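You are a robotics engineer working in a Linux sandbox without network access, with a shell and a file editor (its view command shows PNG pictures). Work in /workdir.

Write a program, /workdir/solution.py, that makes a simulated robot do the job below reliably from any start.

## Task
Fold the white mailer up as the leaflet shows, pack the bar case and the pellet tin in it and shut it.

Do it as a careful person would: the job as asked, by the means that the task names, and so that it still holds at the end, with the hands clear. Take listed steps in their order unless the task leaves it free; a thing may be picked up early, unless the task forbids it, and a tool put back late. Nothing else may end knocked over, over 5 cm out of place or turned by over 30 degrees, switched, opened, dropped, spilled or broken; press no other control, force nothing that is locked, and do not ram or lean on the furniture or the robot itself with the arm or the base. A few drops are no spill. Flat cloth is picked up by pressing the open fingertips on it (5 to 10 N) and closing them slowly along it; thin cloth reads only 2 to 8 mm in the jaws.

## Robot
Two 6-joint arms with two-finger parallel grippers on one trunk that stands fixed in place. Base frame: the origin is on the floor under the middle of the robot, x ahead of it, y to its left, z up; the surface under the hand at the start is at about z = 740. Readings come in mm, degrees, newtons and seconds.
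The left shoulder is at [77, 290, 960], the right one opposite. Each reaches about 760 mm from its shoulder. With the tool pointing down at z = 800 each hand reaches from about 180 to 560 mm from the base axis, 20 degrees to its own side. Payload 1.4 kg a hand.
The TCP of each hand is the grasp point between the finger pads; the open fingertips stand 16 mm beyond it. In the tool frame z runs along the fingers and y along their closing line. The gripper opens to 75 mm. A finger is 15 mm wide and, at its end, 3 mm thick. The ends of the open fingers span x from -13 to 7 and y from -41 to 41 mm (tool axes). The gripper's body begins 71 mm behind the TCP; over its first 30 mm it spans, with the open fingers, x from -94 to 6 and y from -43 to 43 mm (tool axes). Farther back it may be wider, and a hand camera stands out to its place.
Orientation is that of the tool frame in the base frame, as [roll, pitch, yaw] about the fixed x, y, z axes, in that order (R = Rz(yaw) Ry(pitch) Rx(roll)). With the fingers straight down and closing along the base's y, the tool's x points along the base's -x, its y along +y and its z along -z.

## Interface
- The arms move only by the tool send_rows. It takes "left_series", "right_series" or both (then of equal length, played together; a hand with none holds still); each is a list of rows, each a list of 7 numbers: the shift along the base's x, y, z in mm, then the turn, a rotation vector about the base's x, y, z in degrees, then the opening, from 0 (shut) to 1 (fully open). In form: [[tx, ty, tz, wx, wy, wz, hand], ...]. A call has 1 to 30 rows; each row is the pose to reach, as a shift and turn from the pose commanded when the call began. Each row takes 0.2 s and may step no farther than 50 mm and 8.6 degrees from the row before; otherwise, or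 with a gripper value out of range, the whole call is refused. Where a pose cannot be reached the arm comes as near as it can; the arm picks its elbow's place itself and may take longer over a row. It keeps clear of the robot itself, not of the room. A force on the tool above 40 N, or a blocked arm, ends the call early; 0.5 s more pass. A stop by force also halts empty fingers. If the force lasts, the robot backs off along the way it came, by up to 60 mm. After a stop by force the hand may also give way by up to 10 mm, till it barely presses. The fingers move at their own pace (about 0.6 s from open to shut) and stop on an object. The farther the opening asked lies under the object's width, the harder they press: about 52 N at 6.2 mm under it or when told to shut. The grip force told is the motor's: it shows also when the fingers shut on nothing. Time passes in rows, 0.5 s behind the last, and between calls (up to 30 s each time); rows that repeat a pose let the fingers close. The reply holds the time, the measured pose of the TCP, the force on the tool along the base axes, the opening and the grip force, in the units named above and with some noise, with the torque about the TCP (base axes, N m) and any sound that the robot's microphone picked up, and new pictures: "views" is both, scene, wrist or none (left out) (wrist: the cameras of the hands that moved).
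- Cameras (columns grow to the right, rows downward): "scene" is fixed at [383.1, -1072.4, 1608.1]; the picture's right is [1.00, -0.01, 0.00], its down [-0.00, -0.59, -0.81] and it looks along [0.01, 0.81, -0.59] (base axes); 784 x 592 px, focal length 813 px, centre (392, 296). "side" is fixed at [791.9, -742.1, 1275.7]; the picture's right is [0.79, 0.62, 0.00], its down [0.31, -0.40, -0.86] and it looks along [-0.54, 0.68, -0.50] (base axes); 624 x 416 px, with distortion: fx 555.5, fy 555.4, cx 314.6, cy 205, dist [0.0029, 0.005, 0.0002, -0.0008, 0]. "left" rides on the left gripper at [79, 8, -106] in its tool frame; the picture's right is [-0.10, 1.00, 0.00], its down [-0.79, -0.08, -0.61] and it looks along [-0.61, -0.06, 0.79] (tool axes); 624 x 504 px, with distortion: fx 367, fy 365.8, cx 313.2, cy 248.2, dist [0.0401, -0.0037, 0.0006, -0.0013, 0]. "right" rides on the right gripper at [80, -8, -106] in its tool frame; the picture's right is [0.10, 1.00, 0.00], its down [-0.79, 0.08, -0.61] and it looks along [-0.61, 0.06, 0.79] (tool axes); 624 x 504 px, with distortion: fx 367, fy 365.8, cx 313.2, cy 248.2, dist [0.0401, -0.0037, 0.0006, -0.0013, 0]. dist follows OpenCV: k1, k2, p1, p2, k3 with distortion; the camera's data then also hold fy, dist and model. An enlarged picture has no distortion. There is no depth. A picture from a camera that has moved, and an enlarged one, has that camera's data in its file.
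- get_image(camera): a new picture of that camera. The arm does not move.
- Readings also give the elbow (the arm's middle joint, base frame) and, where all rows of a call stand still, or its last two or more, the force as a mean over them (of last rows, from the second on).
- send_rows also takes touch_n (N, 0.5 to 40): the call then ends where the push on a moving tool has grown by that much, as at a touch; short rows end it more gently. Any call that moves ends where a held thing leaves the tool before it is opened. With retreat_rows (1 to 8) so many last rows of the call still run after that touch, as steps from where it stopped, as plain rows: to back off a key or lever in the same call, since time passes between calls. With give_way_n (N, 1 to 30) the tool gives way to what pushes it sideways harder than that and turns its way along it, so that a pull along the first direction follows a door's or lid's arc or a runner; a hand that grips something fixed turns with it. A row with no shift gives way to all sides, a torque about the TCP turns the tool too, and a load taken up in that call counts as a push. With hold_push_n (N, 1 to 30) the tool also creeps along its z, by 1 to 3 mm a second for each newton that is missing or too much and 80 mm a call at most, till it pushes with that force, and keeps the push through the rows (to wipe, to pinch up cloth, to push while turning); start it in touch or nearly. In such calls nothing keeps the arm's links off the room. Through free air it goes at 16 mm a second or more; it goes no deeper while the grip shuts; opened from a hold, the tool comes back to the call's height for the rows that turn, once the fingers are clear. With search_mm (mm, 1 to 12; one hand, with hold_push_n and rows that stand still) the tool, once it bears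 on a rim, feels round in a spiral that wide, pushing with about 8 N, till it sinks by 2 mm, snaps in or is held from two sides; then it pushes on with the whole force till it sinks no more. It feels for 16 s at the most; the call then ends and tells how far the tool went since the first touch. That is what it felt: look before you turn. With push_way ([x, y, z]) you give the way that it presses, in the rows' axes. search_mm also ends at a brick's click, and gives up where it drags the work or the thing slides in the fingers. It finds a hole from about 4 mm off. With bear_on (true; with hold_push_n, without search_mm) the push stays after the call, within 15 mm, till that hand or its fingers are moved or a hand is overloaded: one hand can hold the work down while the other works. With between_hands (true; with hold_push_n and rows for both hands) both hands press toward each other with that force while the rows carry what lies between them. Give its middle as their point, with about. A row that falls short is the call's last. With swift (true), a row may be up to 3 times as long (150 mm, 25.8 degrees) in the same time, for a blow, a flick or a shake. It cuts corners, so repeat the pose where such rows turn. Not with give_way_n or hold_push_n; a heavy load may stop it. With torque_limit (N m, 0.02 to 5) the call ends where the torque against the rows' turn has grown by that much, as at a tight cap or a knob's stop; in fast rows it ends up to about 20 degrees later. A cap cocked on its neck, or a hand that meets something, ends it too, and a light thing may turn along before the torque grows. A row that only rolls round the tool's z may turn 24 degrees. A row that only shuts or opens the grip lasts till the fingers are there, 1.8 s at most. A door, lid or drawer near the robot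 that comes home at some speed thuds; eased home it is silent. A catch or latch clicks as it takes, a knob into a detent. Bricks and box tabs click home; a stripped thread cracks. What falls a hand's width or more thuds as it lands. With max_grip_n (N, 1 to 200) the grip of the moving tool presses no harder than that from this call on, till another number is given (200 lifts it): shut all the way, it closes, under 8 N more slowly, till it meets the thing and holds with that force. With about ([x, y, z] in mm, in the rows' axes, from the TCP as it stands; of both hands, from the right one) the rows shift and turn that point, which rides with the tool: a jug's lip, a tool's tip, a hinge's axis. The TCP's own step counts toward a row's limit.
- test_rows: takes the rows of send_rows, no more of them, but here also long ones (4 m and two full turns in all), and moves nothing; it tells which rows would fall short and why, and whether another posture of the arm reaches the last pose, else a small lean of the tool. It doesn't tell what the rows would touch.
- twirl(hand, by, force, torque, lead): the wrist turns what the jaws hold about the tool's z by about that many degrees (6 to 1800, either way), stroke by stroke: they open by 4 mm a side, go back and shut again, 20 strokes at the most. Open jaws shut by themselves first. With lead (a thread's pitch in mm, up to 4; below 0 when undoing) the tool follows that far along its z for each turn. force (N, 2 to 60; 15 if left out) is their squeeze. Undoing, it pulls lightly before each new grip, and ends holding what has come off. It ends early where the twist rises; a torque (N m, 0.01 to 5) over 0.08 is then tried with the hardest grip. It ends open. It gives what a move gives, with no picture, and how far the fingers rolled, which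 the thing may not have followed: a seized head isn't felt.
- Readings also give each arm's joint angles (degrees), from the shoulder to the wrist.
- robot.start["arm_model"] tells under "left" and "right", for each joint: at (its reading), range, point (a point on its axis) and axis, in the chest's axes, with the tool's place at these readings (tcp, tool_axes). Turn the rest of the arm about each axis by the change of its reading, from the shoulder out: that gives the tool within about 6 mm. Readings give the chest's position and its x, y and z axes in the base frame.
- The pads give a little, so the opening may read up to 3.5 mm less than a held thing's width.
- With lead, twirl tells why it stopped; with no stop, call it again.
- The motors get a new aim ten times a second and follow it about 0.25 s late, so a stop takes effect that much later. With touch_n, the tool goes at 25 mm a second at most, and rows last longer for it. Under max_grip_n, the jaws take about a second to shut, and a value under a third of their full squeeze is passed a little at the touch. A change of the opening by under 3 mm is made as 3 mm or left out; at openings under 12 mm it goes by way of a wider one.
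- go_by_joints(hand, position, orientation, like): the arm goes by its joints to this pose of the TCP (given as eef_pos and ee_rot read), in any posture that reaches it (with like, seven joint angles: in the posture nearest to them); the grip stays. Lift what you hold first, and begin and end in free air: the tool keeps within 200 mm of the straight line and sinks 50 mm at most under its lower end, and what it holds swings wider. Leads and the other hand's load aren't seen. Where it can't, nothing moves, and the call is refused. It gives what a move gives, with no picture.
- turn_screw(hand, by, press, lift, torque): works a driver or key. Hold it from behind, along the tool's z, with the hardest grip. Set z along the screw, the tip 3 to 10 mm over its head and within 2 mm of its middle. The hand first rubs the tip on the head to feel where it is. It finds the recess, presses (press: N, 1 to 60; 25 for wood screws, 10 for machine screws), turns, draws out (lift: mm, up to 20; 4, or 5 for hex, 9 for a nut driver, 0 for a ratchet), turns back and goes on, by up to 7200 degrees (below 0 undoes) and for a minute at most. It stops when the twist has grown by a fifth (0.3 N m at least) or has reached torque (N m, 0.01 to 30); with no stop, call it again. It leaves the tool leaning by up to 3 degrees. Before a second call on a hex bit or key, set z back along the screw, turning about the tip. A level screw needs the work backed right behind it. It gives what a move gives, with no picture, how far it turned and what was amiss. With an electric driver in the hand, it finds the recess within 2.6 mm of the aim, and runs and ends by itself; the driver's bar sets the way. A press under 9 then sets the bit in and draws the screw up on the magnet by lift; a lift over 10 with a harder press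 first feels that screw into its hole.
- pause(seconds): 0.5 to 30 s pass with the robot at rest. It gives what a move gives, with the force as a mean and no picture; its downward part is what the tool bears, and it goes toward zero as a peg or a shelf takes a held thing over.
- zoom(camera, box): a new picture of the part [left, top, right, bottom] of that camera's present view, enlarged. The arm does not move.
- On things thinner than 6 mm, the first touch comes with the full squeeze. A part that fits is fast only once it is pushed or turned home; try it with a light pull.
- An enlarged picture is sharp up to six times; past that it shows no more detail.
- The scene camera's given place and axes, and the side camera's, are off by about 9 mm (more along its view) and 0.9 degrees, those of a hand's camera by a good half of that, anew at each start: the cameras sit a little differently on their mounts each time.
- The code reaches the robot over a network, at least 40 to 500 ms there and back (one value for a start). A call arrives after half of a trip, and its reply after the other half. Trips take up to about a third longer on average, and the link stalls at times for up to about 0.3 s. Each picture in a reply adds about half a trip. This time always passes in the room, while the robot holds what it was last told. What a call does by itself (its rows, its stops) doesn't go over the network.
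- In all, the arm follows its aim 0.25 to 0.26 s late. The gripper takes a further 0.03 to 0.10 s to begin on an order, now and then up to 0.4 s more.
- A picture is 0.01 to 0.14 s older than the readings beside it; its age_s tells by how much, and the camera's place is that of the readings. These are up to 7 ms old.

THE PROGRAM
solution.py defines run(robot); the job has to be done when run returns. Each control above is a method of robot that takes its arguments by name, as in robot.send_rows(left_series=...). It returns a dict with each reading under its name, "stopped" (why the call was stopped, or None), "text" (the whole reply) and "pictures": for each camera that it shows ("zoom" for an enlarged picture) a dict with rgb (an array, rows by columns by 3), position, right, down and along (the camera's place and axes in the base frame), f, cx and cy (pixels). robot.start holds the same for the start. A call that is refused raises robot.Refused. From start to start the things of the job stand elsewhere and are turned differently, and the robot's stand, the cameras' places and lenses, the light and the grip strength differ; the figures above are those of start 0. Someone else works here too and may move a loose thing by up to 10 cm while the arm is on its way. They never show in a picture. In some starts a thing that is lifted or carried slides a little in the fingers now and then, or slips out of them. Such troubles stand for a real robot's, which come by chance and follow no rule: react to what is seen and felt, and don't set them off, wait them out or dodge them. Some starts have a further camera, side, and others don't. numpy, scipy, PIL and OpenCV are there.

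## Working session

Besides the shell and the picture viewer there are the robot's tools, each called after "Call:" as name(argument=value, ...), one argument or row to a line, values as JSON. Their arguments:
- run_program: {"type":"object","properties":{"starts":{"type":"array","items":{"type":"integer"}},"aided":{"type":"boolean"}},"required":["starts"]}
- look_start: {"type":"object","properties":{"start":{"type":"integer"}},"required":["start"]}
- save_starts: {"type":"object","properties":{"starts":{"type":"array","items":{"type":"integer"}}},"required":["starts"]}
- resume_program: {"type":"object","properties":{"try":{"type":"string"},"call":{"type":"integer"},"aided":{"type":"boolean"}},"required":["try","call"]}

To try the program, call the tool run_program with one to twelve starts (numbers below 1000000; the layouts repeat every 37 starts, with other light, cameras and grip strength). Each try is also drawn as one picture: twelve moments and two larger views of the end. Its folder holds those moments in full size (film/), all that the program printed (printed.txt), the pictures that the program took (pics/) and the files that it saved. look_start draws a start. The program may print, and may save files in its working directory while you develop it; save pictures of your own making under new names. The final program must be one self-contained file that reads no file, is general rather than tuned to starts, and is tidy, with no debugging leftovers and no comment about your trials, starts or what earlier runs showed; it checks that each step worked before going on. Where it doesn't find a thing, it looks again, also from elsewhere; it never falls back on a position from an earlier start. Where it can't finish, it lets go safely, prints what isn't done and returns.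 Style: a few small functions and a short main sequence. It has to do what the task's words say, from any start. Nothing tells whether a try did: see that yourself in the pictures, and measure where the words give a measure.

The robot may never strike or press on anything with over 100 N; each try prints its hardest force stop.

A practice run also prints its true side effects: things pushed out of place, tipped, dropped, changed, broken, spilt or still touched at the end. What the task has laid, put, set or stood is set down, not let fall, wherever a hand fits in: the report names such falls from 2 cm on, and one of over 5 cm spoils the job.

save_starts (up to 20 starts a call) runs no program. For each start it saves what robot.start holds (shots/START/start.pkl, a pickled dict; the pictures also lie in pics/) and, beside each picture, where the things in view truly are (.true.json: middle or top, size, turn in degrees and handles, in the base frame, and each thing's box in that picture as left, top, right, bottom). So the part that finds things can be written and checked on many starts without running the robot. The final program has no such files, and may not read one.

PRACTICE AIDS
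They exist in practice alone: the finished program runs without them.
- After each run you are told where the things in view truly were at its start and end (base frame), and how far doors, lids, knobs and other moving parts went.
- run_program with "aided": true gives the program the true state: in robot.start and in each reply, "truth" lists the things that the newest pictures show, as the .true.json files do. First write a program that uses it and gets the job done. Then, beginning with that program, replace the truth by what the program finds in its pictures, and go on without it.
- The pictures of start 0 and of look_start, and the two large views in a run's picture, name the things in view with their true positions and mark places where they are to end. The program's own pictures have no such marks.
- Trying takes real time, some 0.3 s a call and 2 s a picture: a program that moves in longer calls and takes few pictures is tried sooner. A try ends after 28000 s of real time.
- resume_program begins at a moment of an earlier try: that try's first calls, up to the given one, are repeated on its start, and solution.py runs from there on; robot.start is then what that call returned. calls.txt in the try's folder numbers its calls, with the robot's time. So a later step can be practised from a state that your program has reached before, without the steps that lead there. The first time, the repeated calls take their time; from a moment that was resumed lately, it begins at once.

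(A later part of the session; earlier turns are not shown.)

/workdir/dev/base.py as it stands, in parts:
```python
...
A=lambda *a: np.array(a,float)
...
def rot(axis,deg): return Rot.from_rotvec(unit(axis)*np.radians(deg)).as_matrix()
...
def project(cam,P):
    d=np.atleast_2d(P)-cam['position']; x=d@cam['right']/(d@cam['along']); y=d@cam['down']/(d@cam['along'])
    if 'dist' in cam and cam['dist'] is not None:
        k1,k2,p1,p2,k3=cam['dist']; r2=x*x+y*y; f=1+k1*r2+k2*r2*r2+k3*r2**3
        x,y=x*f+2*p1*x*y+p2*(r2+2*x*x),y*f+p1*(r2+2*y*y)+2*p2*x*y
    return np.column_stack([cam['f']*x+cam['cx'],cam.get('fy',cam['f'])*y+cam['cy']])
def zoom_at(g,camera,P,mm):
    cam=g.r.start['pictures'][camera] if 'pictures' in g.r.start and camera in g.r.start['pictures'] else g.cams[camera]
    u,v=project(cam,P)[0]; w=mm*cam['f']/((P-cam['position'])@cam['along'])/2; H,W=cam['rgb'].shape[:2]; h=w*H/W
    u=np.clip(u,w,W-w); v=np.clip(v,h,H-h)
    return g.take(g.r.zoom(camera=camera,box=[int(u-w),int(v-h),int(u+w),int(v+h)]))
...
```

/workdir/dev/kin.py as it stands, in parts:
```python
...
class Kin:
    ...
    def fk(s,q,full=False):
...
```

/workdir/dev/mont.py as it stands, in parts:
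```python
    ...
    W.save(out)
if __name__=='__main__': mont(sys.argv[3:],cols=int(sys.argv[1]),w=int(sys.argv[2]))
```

Call:
resume_program(
  try="010_start24",
  call=19,
  aided=true,
)

```text
start 24: the program ran to its end; ended at 87 s after 21 calls; force stops 0; side effects: none; picture: runs/012_start24/film.png
truly, at the start (base frame, mm): white mailer middle [345.0, -67.0, 741.0], turned -90.0 degrees; bar case middle [478.0, 192.0, 748.0], turned -89.0 degrees; white mailer inside top [349.0, -66.0, 743.0], turned -90.0 degrees; pellet tin middle [399.0, -358.0, 748.0], turned -109.0 degrees; white mailer left front ear middle [261.0, 51.0, 741.0], turned to -0.0 degrees (shut 90.0, open 0.0); white mailer right inner wall middle [347.0, -263.0, 741.0], turned to 0.0 degrees (shut 90.0, open 0.0); white mailer right wall top middle [346.0, -229.0, 741.0], turned to 0.0 degrees (shut 90.0, open 0.0); white mailer right outer wall middle [346.0, -196.0, 741.0], turned to -0.0 degrees (shut 90.0, open 0.0); white mailer left outer wall middle [344.0, 62.0, 741.0], turned to -0.0 degrees (shut 90.0, open 0.0); white mailer left wall top middle [344.0, 96.0, 741.0], turned to 0.0 degrees (shut 90.0, open 0.0); white mailer right back ear middle [429.0, -185.0, 741.0], turned to 0.0 degrees (shut 90.0, open 0.0); white mailer left inner wall middle [343.0, 130.0, 741.0], turned to 0.0 degrees (shut 90.0, open 0.0); white mailer front wall middle [261.0, -67.0, 741.0], turned to 0.0 degrees (shut 90.0, open 0.0); white mailer right front ear middle [263.0, -186.0, 741.0], turned to -0.0 degrees (shut 90.0, open 0.0); white mailer right lid wing middle [514.0, -175.0, 741.0], turned to 0.0 degrees (shut 90.0, open 0.0); white mailer left back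 ear middle [427.0, 53.0, 741.0], turned to 0.0 degrees (shut 90.0, open 0.0)
truly, at the end (base frame, mm): white mailer middle [348.0, -114.0, 742.0], turned -91.0 degrees; bar case middle [478.0, 192.0, 748.0], turned -89.0 degrees; white mailer inside top [352.0, -114.0, 743.0], turned -91.0 degrees; pellet tin middle [399.0, -358.0, 748.0], turned -109.0 degrees; white mailer left wall top middle [350.0, 49.0, 742.0], turned to 1.2 degrees (shut 90.0, open 0.0); white mailer left outer wall middle [350.0, 15.0, 742.0], turned to 0.3 degrees (shut 90.0, open 0.0); white mailer left inner wall middle [350.0, 83.0, 743.0], turned to 1.0 degrees (shut 90.0, open 0.0); white mailer right inner wall middle [347.0, -279.0, 773.0], turned to 81.1 degrees (shut 90.0, open 0.0); white mailer left front ear middle [267.0, 6.0, 742.0], turned to 0.4 degrees (shut 90.0, open 0.0); white mailer right wall top middle [347.0, -276.0, 742.0], turned to 9.5 degrees (shut 90.0, open 0.0); white mailer right outer wall middle [347.0, -243.0, 742.0], turned to -0.0 degrees (shut 90.0, open 0.0); white mailer left back ear middle [433.0, 4.0, 742.0], turned to 0.4 degrees (shut 90.0, open 0.0); white mailer right front ear middle [264.0, -231.0, 742.0], turned to 0.0 degrees (shut 90.0, open 0.0); white mailer right back ear middle [430.0, -233.0, 742.0], turned to 0.0 degrees (shut 90.0, open 0.0); white mailer front wall middle [264.0, -113.0, 742.0], turned to 0.0 degrees (shut 90.0, open 0.0); white mailer back wall middle [433.0, -114.0, 742.0], turned to -0.0 degrees (shut 90.0, open 0.0)
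truly, parts that move: white mailer left front ear turns from 90 (shut) to 0 (open) degrees: -0 at the start, -0 to 0.4 on the way, 0.4 at the end; white mailer right inner wall turns from 90 (shut) to 0 (open) degrees: 0 at the start, 0 to 154.1 on the way, 81.1 at the end; white mailer right wall top turns from 90 (shut) to 0 (open) degrees: 0 at the start, 0 to 25.8 on the way, 9.5 at the end; white mailer right outer wall turns from 90 (shut) to 0 (open) degrees: -0 at the start, -0 to 9.8 on the way, -0 at the end; white mailer left outer wall turns from 90 (shut) to 0 (open) degrees: -0 at the start, -0 to 2.5 on the way, 0.3 at the end; white mailer left wall top turns from 90 (shut) to 0 (open) degrees: 0 at the start, 0 to 1.3 on the way, 1.2 at the end; white mailer right back ear turns from 90 (shut) to 0 (open) degrees: 0 at the start, 0 to 0 on the way, 0 at the end; white mailer left inner wall turns from 90 (shut) to 0 (open) degrees: 0 at the start, 0 to 1 on the way, 1 at the end
start [0.7, 5.4, 39.9] [345.0, -67.0, 741.0] -90.0 0 tip [201.6  -2.2  17.2] F [-0.6  0.1  0.3] 0.0
in105 [6.5, 14.3, 78.7] [345.0, -67.0, 741.0] -90.0 0 tip [160.2   2.6  42.5] F [2.3 0.8 0.4] 0.0
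hold [6.5, 14.3, 78.9] [345.0, -67.0, 741.0] -90.0 0 tip [160.2   2.6  42.5] F [2.4 0.7 0.5] 0.0
hold [6.5, 14.3, 79.2] [345.0, -67.0, 741.0] -90.0 0 tip [160.    2.6  42.5] F [2.4 0.6 0.4] 0.0
hold [6.5, 14.3, 79.7] [345.0, -67.0, 741.0] -90.0 0 tip [159.8   2.6  42.5] F [2.2 0.6 0.4] 0.0
free [0.9, 5.0, 45.7] [345.0, -67.0, 741.0] -90.0 0 tip [204.9  -0.7  14.3] F [-0.8  0.2 -0.2] 0.0
later [0.9, 5.0, 45.7] [345.0, -67.0, 741.0] -90.0 0 tip [204.9  -0.7  14.5] F [-0.3 -0.4  0.3] 0.0
in185 [-0.0, 25.8, 154.1] [345.0, -67.0, 741.0] -90.0 0 tip [127.1   2.6   7.7] F [ 2.5 -0.9  5.3] 0.0
pressed [-0.0, 25.8, 154.1] [345.0, -67.0, 741.0] -90.0 0 tip [128.7   3.1   6.5] F [ 4.7 -2.3 17.4] 0.0
free [-0.0, 12.5, 92.4] [345.0, -67.0, 741.0] -90.0 0 tip [202.9  -0.   15.9] F [ 0.9 -0.2  0.5] 0.0
over [-0.0, 12.5, 92.4] [345.0, -67.0, 741.0] -90.0 0 tip [164.4   2.8  27.1] F [0.2 0.2 0.1] 44.9
grip [-0.0, 8.8, 81.3] [345.0, -67.0, 741.0] -90.0 0 tip [164.    2.2  25.9] F [-0.5  0.5  0.6] 2.0
holder off [-0.0, 8.2, 81.8] [346.0, -66.0, 742.0] -90.0 0 tip [163.4   2.   26.1] F [-0.2 -0.3  1.1] 2.0
lift45 [0.2, 8.2, 79.3] [343.0, -67.0, 749.0] -90.0 3 tip [164.7  -1.3  41.2] F [-0.2 -0.2 -0.5] 2.0
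lift70 [0.4, 8.2, 75.2] [345.0, -69.0, 762.0] -90.0 7 tip [164.3  -0.7  67. ] F [-0.4  0.5 -1.4] 2.0
lift100 [0.4, 8.2, 70.9] [345.0, -71.0, 779.0] -91.0 11 tip [165.1  -0.8  96.4] F [-1.  -0.6 -1. ] 2.0
down [0.7, 9.8, 80.3] [348.0, -67.0, 742.0] -91.0 0 tip [164.7   2.4  26.9] F [ 0.1 -0.1  0. ] 2.0
drag [-0.0, 9.5, 81.1] [348.0, -114.0, 742.0] -91.0 0 tip [212.2   2.8  25.8] F [-0.5  1.   0.7] 2.0
free [-0.0, 9.5, 81.1] [348.0, -114.0, 742.0] -91.0 0 tip [214.   -0.6  87.9] F [-0.3 -2.   0.9] 37.0
```

View /tmp/m.png

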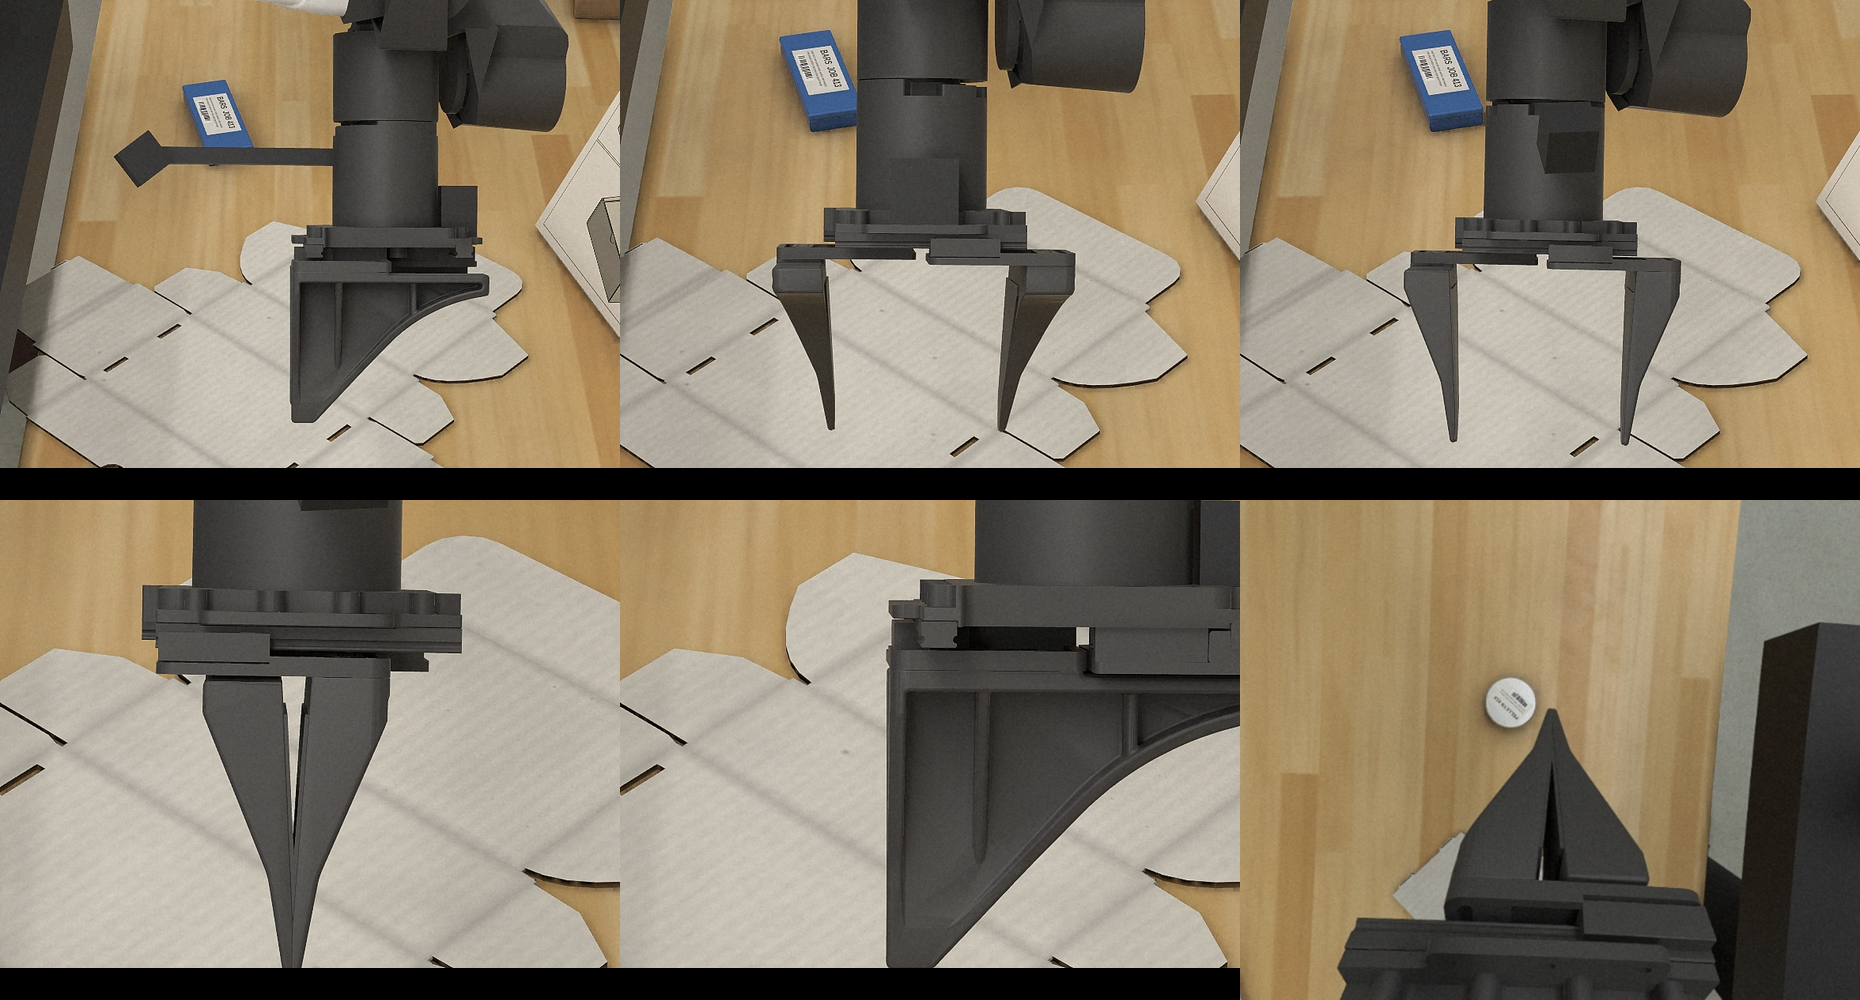

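View /workdir/start0/pics/000_side.png

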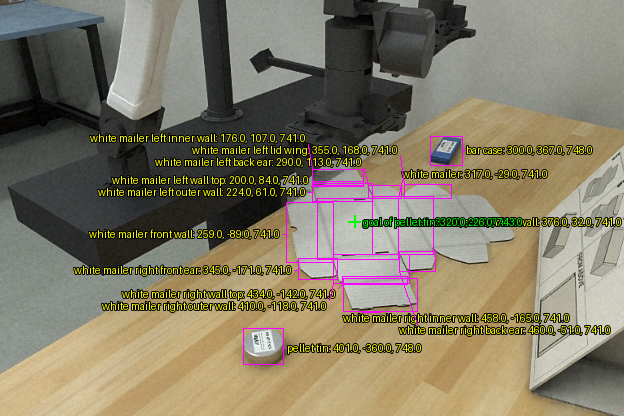

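```bash
cd /workdir; cat runs/003_start4/pics/006_zoom.json; echo; python3 - <<'EOF'
import json
t=json.load(open('shots/4/pics/000_scene.true.json'))
for x in t['things'][:3]: print(x)
import glob,numpy as np
from collections import defaultdict
D=defaultdict(list)
for f in glob.glob('shots/*/pics/*.true.json'):
    T=json.load(open(f))['things']
    m=[x for x in T if x['name']=='white mailer']
    if not m: continue
    m=m[0]; a=np.radians(m['yaw']); R=np.array([[np.cos(a),-np.sin(a)],[np.sin(a),np.cos(a)]])
    for x in T:
        for k in('centre','pivot','handles'):
            if k in x and 'mailer' in x['name']:
                p=np.array(x[k]).reshape(-1,3)[0]; D[x['name'][13:],k].append(R.T@(p[:2]-m['centre'][:2]))
for k in sorted(D): print(k,np.round(np.mean(D[k],0),1),len(D[k]))
EOF
```

```text
{"position": [66.3, 426.4, 1657.9], "right": [-0.8164, -0.5774, 0.0], "down": [-0.4353, 0.6155, -0.657], "along": [0.3794, -0.5364, -0.7539], "f": 1777.5, "cx": 419.3, "cy": 195.8, "age_s": 0.09}
{'name': 'white mailer', 'centre': [445.0, -132.0, 741.0], 'size': [196.0, 108.0, 3.0], 'yaw': -118.0, 'tilt': 0, 'foot_top_z': [740.0, 743.0], 'box': [309, 310, 464, 415]}
{'name': 'bar case', 'centre': [571.0, 193.0, 748.0], 'size': [126.0, 43.0, 17.0], 'yaw': -64.0, 'tilt': 0, 'foot_top_z': [740.0, 757.0], 'box': [127, 434, 193, 532]}
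{'name': 'white mailer inside', 'top': [449.0, -134.0, 743.0], 'size': [152.0, 81.0], 'yaw': -118.0}
('', 'centre') [0. 0.] 148
('back wall', 'centre') [ 0.  84.7] 132
('back wall', 'pivot') [-0.1 54. ] 132
('front wall', 'centre') [ -0.  -84.3] 132
('front wall', 'pivot') [ -0.1 -54. ] 132
('left back ear', 'centre') [-118.6   83. ] 92
('left back ear', 'handles') [-136.9   79.3] 92
('left back ear', 'pivot') [-94.9  85.2] 92
('left front ear', 'centre') [-118.7  -83.1] 128
('left front ear', 'handles') [-136.9  -79.4] 128
('left front ear', 'pivot') [-94.8 -85.4] 128
('left inner wall', 'centre') [-196.1   -0. ] 80
('left inner wall', 'handles') [-2.186e+02 -1.000e-01] 80
('left inner wall', 'pivot') [-1.662e+02 -1.000e-01] 80
('left lid wing', 'centre') [-109.  168.] 60
('left lid wing', 'handles') [-130.6  178.9] 60
('left lid wing', 'pivot') [-86.6 166. ] 60
('left outer wall', 'centre') [-1.29e+02 -1.00e-01] 120
('left outer wall', 'pivot') [-98.3  -0. ] 120
('left wall top', 'centre') [-1.628e+02 -1.000e-01] 92
('left wall top', 'pivot') [-159.3    0. ] 92
('lid', 'centre') [  0.3 167.4] 88
('lid', 'pivot') [  0.2 115. ] 88
('right back ear', 'centre') [118.6  83.2] 124
('right back ear', 'handles') [136.8  79.3] 124
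('right back ear', 'pivot') [94.8 85.3] 124
('right front ear', 'centre') [118.7 -83.1] 128
('right front ear', 'handles') [136.9 -79.2] 128
('right front ear', 'pivot') [ 94.8 -85.3] 128
('right inner wall', 'centre') [196.1   0.2] 116
('right inner wall', 'handles') [2.183e+02 2.000e-01] 116
('right inner wall', 'pivot') [166.    0.3] 116
('right lid wing', 'centre') [109.3 167.9] 84
('right lid wing', 'handles') [130.8 178.5] 84
('right lid wing', 'pivot') [ 86.9 165.8] 84
('right outer wall', 'centre') [129.   0.] 140
('right outer wall', 'pivot') [98.2 -0. ] 140
('right wall top', 'centre') [162.7   0.2] 120
('right wall top', 'pivot') [1.592e+02 1.000e-01] 120
('tuck flap', 'centre') [  0.5 246.7] 48
('tuck flap', 'handles') [  0.3 265.9] 48
('tuck flap', 'pivot') [  0.3 219.5] 48
```

```bash
cd /workdir; cat > dev/rect.py <<'EOF'
import json,numpy as np,cv2
from scipy.optimize import minimize
from base import *
cam=json.load(open('../runs/003_start4/pics/006_zoom.json')); cam={k:np.array(v) if isinstance(v,list) else v for k,v in cam.items()}
im=cv2.imread('../runs/003_start4/pics/006_zoom.png'); print(im.shape)
def rect(p,s=1.0,x0=-240,x1=240,y0=-130,y1=290):
    X,Y=np.meshgrid(np.arange(x0,x1,s),np.arange(y1,y0,-s)); B=rot([0,0,1],-118+p[2]); k=1+p[3]/100
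    P=np.stack([X*k,Y*k,0*X+3],-1).reshape(-1,3)@B.T+A(445+p[0],-132+p[1],740)
    uv=project(cam,P).reshape(*X.shape,2).astype(np.float32)
    return cv2.remap(im,uv[...,0]-.5,uv[...,1]-.5,cv2.INTER_CUBIC)
half=[(0,-115),(95,-115),(95,-114),(125,-114),(144,-100),(144,-56),(95,-56),(98,-53),(159,-53),(159,-49),(225,-49),(225,49),(159,49),(159,53),(98,53),(95,56),(144,56),(144,100),(125,114),(87,115),(132,170),(132,195),(87,219),(85,274),(0,274)]
poly=np.array(half+[(-x,y) for x,y in half[::-1]],float)
M=np.zeros((420,480),np.uint8); cv2.fillPoly(M,[np.round(np.c_[poly[:,0]+240,290-poly[:,1]]*16).astype(np.int32)],1,shift=4); M=cv2.GaussianBlur(M.astype(float),(0,0),2)-.5
def cost(p):
    r=rect(p).astype(float); w=np.clip((r[...,0]/(r[...,2]+1)-0.7)*5,-1,1); return -(w*M).mean()
r=minimize(cost,[0,0,0,0],method='Powell'); print(r.x); p=r.x
s=0.25; R=rect(p,s)
for g in range(-240,240,10): 
    c=(255,0,0) if g%50==0 else (255,200,150); o=R.copy(); cv2.line(o,(int((g+240)/s),0),(int((g+240)/s),9999),c,1); R=cv2.addWeighted(R,.5,o,.5,0)
    if g%50==0: cv2.putText(R,str(g),(int((g+240)/s),20),0,.6,(0,0,255),2)
for g in range(-130,290,10): 
    c=(255,0,0) if g%50==0 else (255,200,150); o=R.copy(); cv2.line(o,(0,int((290-g)/s)),(9999,int((290-g)/s)),c,1); R=cv2.addWeighted(R,.5,o,.5,0)
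    if g%50==0: cv2.putText(R,str(g),(0,int((290-g)/s)),0,.6,(0,0,255),2)
cv2.imwrite('/tmp/r.png',R)
EOF
cd dev; python3 rect.py
```

```text
(592, 784, 3)
[18.2 11.6  1.1 -0.3]
```

View /tmp/r.png

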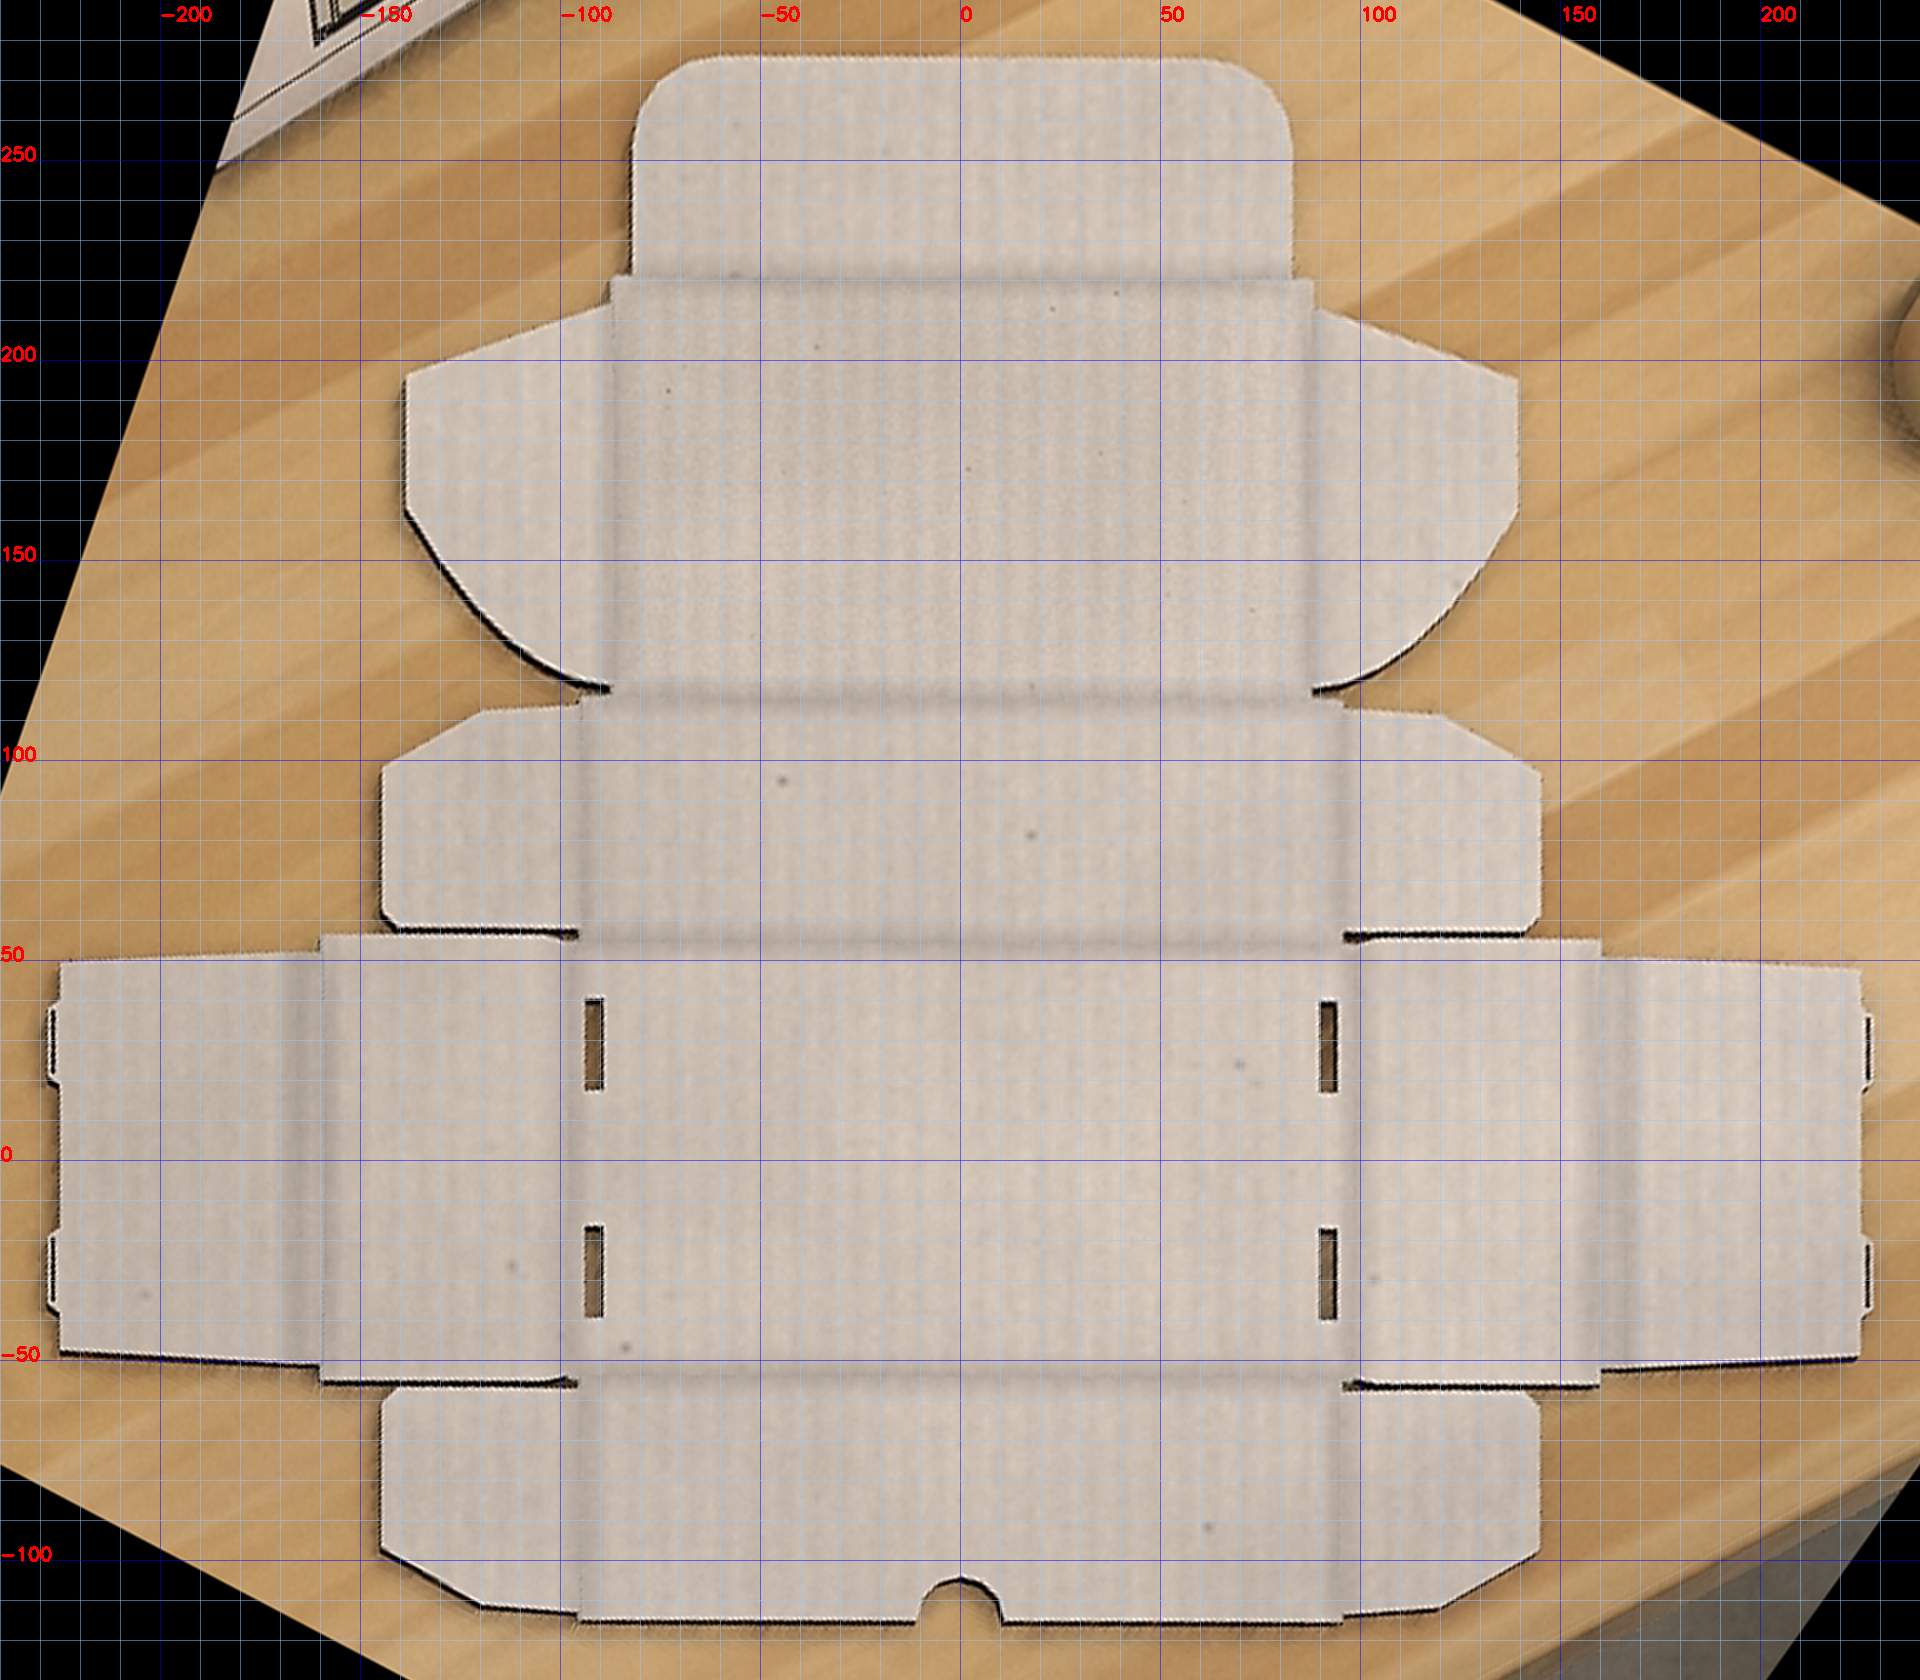

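```bash
cd /workdir/dev; cat > top.py <<'EOF'
import sys,json
from base import *
def topview(cam,s=3.0,z=740,x0=50,x1=950,y0=-600,y1=600):
    Y,X=np.meshgrid(np.arange(y1,y0,-s),np.arange(x1,x0,-s))
    cam={k:np.array(v) if isinstance(v,list) else v for k,v in cam.items()}
    uv=project(cam,np.stack([X,Y,0*X+z],-1).reshape(-1,3)).reshape(*X.shape,2).astype(np.float32)
    return cv2.remap(np.ascontiguousarray(cam['rgb']),uv[...,0],uv[...,1],cv2.INTER_LINEAR)
if __name__=='__main__':
    ims=[]
    for n in range(37):
        st=pickle.load(open(f'../shots/{n}/start.pkl','rb')); s=4
        im=topview(st['pictures']['scene'],s)
        for x in(200,400,600): cv2.line(im,(0,int((950-x)/s)),(999,int((950-x)/s)),(0,0,255),1)
        cv2.line(im,(150,0),(150,999),(0,0,255),1); cv2.putText(im,str(n),(3,18),0,.7,(255,0,0),2); ims.append(im)
    ims+=[ims[0]*0]*5
    cv2.imwrite('/tmp/m.png',np.vstack([np.hstack(ims[i*6:i*6+6]) for i in range(7)])[...,::-1])
EOF
python3 top.py
```

```text
(no output)
```

View /tmp/m.png

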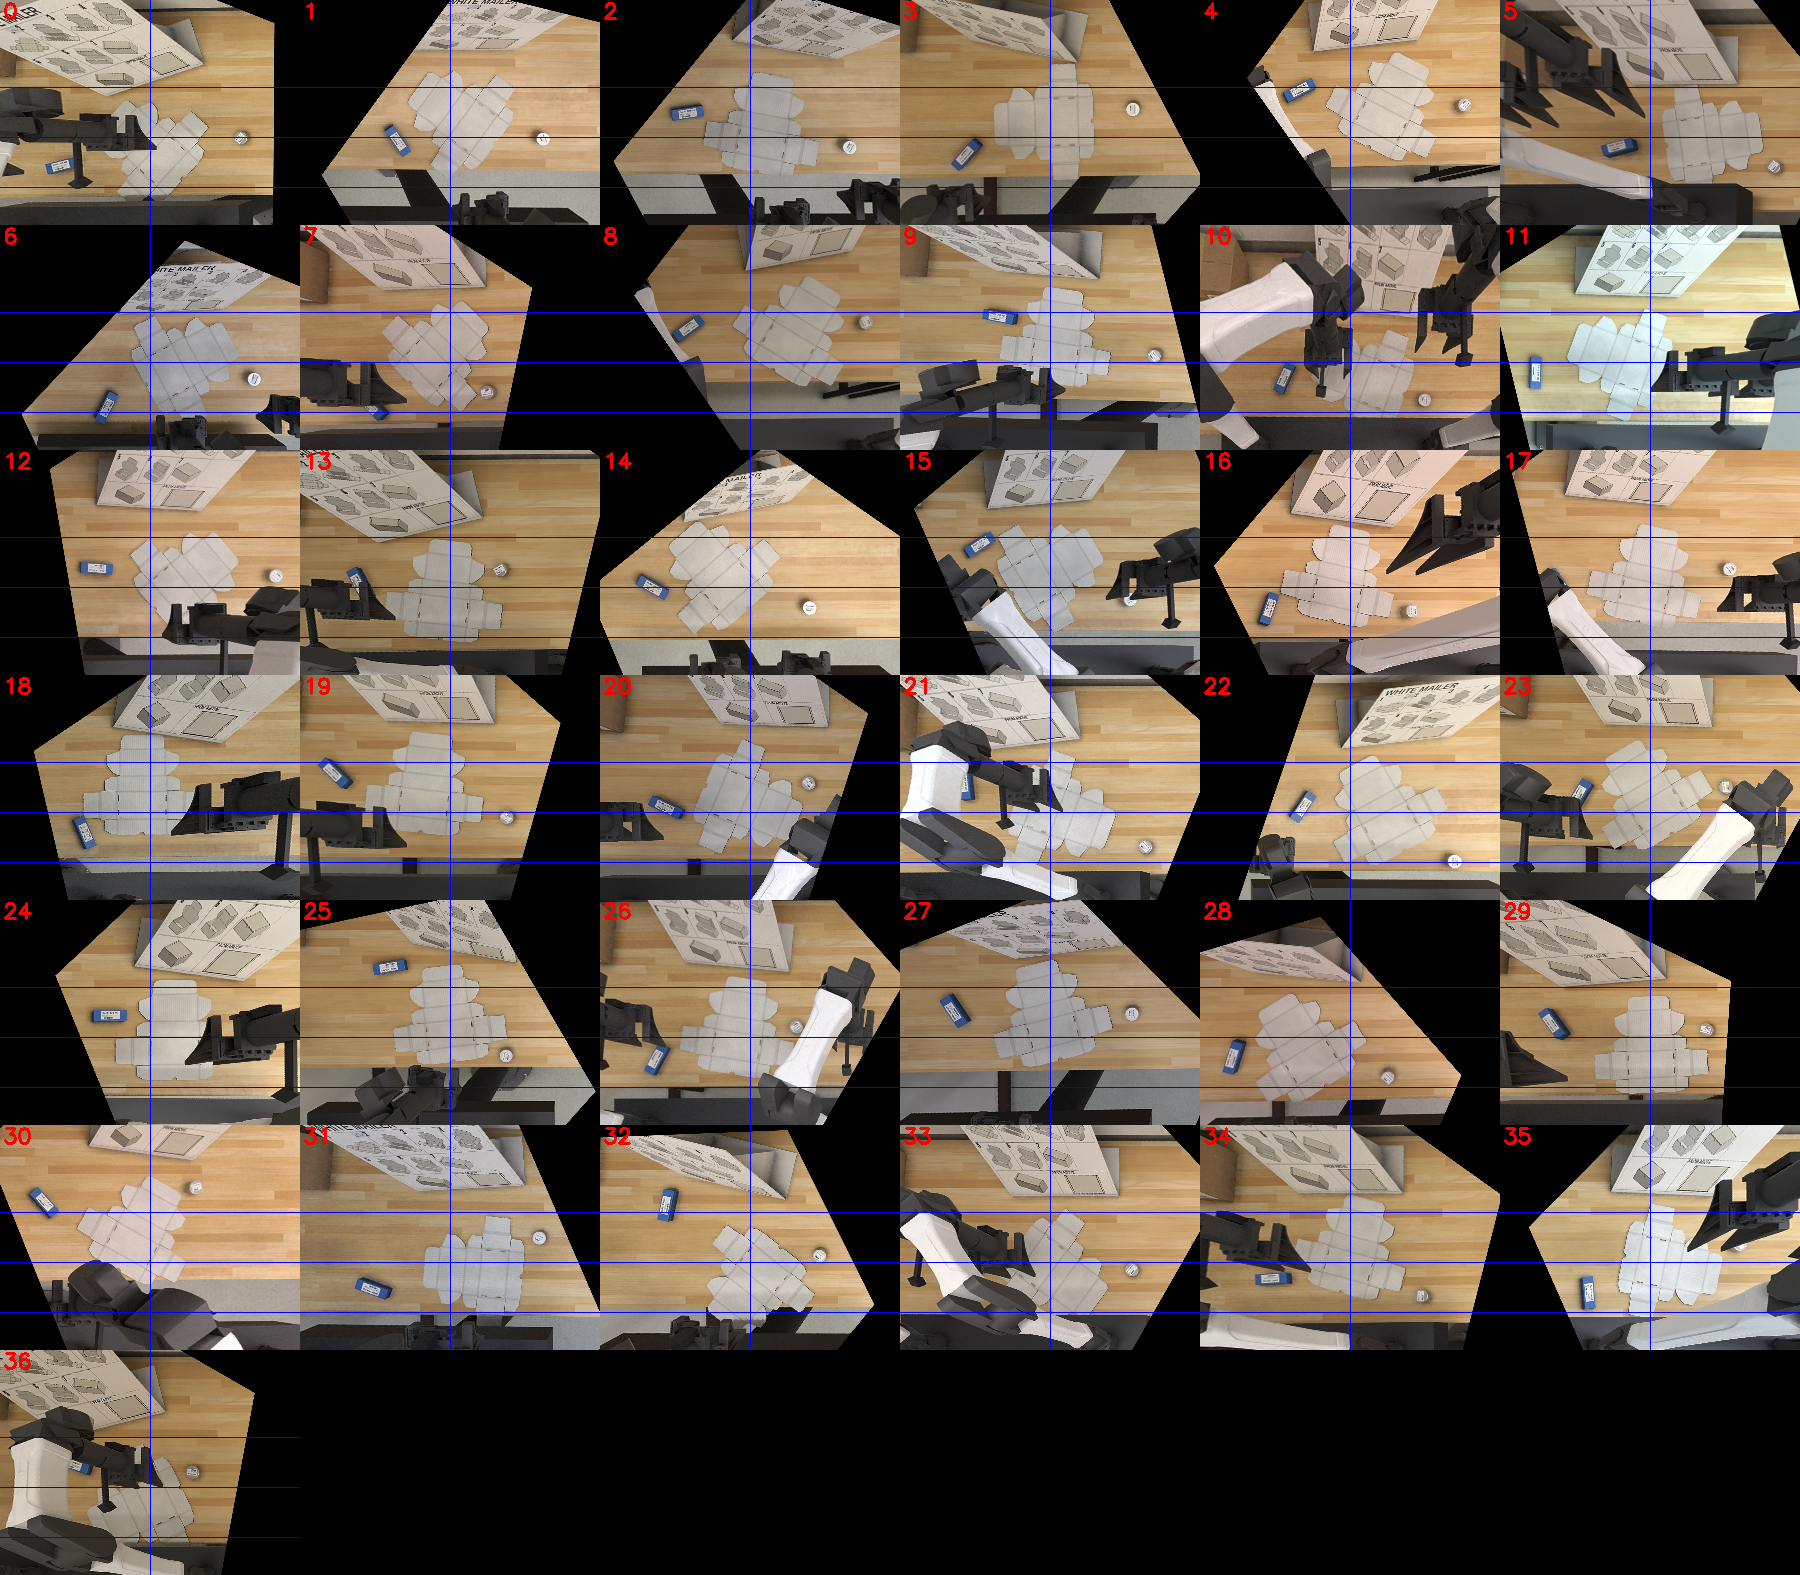

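```bash
cd /workdir/dev; python3 - <<'EOF'
import pickle,numpy as np
from kin import *
np.set_printoptions(precision=2,suppress=True,linewidth=200)
st=pickle.load(open('../shots/24/start.pkl','rb'))
print([k for k in st]); print({k:(v if not hasattr(v,'shape') else v.shape) for k,v in st['pictures']['left'].items()})
for h in('left','right'):
    k=Kin(st['arm_model'][h]); p,R,J,pts,axs=k.fk([0,0,90,0,90,0],True); print(p,R,pts,axs,k.rng,sep='\n')
L=pickle.load(open('../runs/012_start24/log.pkl','rb'))
print(L[1][2]['text']); print(L[4][2]['text']); print(list(L[4][2]))
EOF
```

```text
['stopped', 'text', 'clock', 'left_eef_pos', 'left_ee_rot', 'left_ft_force', 'left_torque', 'left_gripper_width', 'left_grip_force', 'left_joint angles', 'left_elbow', 'right_eef_pos', 'right_ee_rot', 'right_ft_force', 'right_torque', 'right_gripper_width', 'right_grip_force', 'right_joint angles', 'right_elbow', 'chest position', 'chest axes', 'pictures', 'arm_model']
{'position': (3,), 'right': (3,), 'down': (3,), 'along': (3,), 'f': 367.0, 'cx': 313.2, 'cy': 248.2, 'fy': 365.8, 'dist': (5,), 'model': 'radial', 'age_s': 0.044, 'rgb': (504, 624, 3)}
[ 565.31  300.02 1240.02]
[[-0.  0.  1.]
 [ 0.  1. -0.]
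 [-1. -0. -0.]]
[[  60.    300.    919.1 ]
 [  80.01  299.95  960.  ]
 [  79.97  300.   1224.02]
 [ 324.99  300.   1284.03]
 [ 399.    300.06 1323.52]
 [ 434.29  300.   1284.07]]
[[ 0.  0. -1.]
 [-0.  1.  0.]
 [-0.  1. -0.]
 [-0.  1. -0.]
 [ 0.  0.  1.]
 [-1.  0.  0.]]
[[-148.  173.]
 [ -88.  118.]
 [   2.  175.]
 [ -88.   88.]
 [   2.  178.]
 [-118.  118.]]
[ 565.27 -300.03 1239.97]
[[-0.  0.  1.]
 [-0.  1. -0.]
 [-1. -0. -0.]]
[[  60.   -300.    919.1 ]
 [  79.96 -300.02  960.  ]
 [  79.99 -299.95 1224.  ]
 [ 325.04 -299.99 1284.  ]
 [ 398.98 -299.97 1323.44]
 [ 434.34 -299.97 1283.98]]
[[ 0.  0.  1.]
 [ 0.  1.  0.]
 [ 0.  1.  0.]
 [ 0.  1. -0.]
 [-0.  0. -1.]
 [ 1. -0. -0.]]
[[-148.  173.]
 [ -88.  118.]
 [   2.  175.]
 [ -88.   88.]
 [   2.  178.]
 [-118.  118.]]
clock: 28.3
left_eef_pos: [333.2, -31.6, 757.3]
left_ee_rot: [-152.6, -3.2, -179.9]
left_ft_force: [-0.9, 5.1, 19.7]
left_mean force: [-0.9, 4.92, 19.58]
left_torque: [0.06, -0.06, 0.04]
left_gripper_width: 0.0
left_grip_force: 42.3
left_joint angles: [38.1, 45.5, 0.0, 101.1, 18.0, 66.9, 42.2]
left_elbow: [224.0, 172.0, 1145.0]
right_eef_pos: [347.4, -235.4, 796.2]
right_ee_rot: [149.2, 0.6, 179.8]
right_ft_force: [0.6, -2.3, 1.0]
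right_mean force: [0.77, -2.31, 0.38]
right_torque: [-0.01, 0.01, -0.02]
right_gripper_width: 0.0
right_grip_force: 42.3
right_joint angles: [-3.6, 29.8, 0.0, 118.1, 33.5, 59.2, -4.0]
right_elbow: [211.0, -310.0, 1189.1]
right joints allow a turn about the tool's z of: [130.0, -120.0]
chest position: [-0.3, 0.2, 960.0]
chest axes: [[1.0, 0.0, 0.0002], [0.0, 1.0, -0.0001], [-0.0002, 0.0001, 1.0]]
clock: 50.0
left_eef_pos: [333.2, -31.7, 757.3]
left_ee_rot: [-152.5, -3.3, -179.9]
left_ft_force: [-1.0, 4.6, 20.1]
left_mean force: [-1.05, 5.23, 19.98]
left_torque: [0.04, -0.08, 0.03]
left_gripper_width: 0.0
left_grip_force: 42.8
left_joint angles: [38.0, 45.5, 0.0, 101.0, 18.0, 66.8, 42.2]
left_elbow: [224.0, 172.0, 1145.0]
right_eef_pos: [347.4, -235.0, 796.2]
right_ee_rot: [149.2, 0.7, 179.9]
right_ft_force: [0.5, -1.2, -0.5]
right_mean force: [0.61, -2.21, 0.42]
right_torque: [0.01, -0.01, 0.05]
right_gripper_width: 0.0
right_grip_force: 42.5
right_joint angles: [-3.5, 29.7, 0.0, 118.2, 33.4, 59.2, -4.0]
right_elbow: [210.8, -308.9, 1188.9]
chest position: [-0.3, 0.2, 960.0]
chest axes: [[1.0, 0.0, 0.0002], [0.0, 1.0, -0.0001], [-0.0002, 0.0001, 1.0]]
['stopped', 'text', 'clock', 'left_eef_pos', 'left_ee_rot', 'left_ft_force', 'left_mean force', 'left_torque', 'left_gripper_width', 'left_grip_force', 'left_joint angles', 'left_elbow', 'right_eef_pos', 'right_ee_rot', 'right_ft_force', 'right_mean force', 'right_torque', 'right_gripper_width', 'right_grip_force', 'right_joint angles', 'right_elbow', 'chest position', 'chest axes', 'truth', 'pictures']
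```

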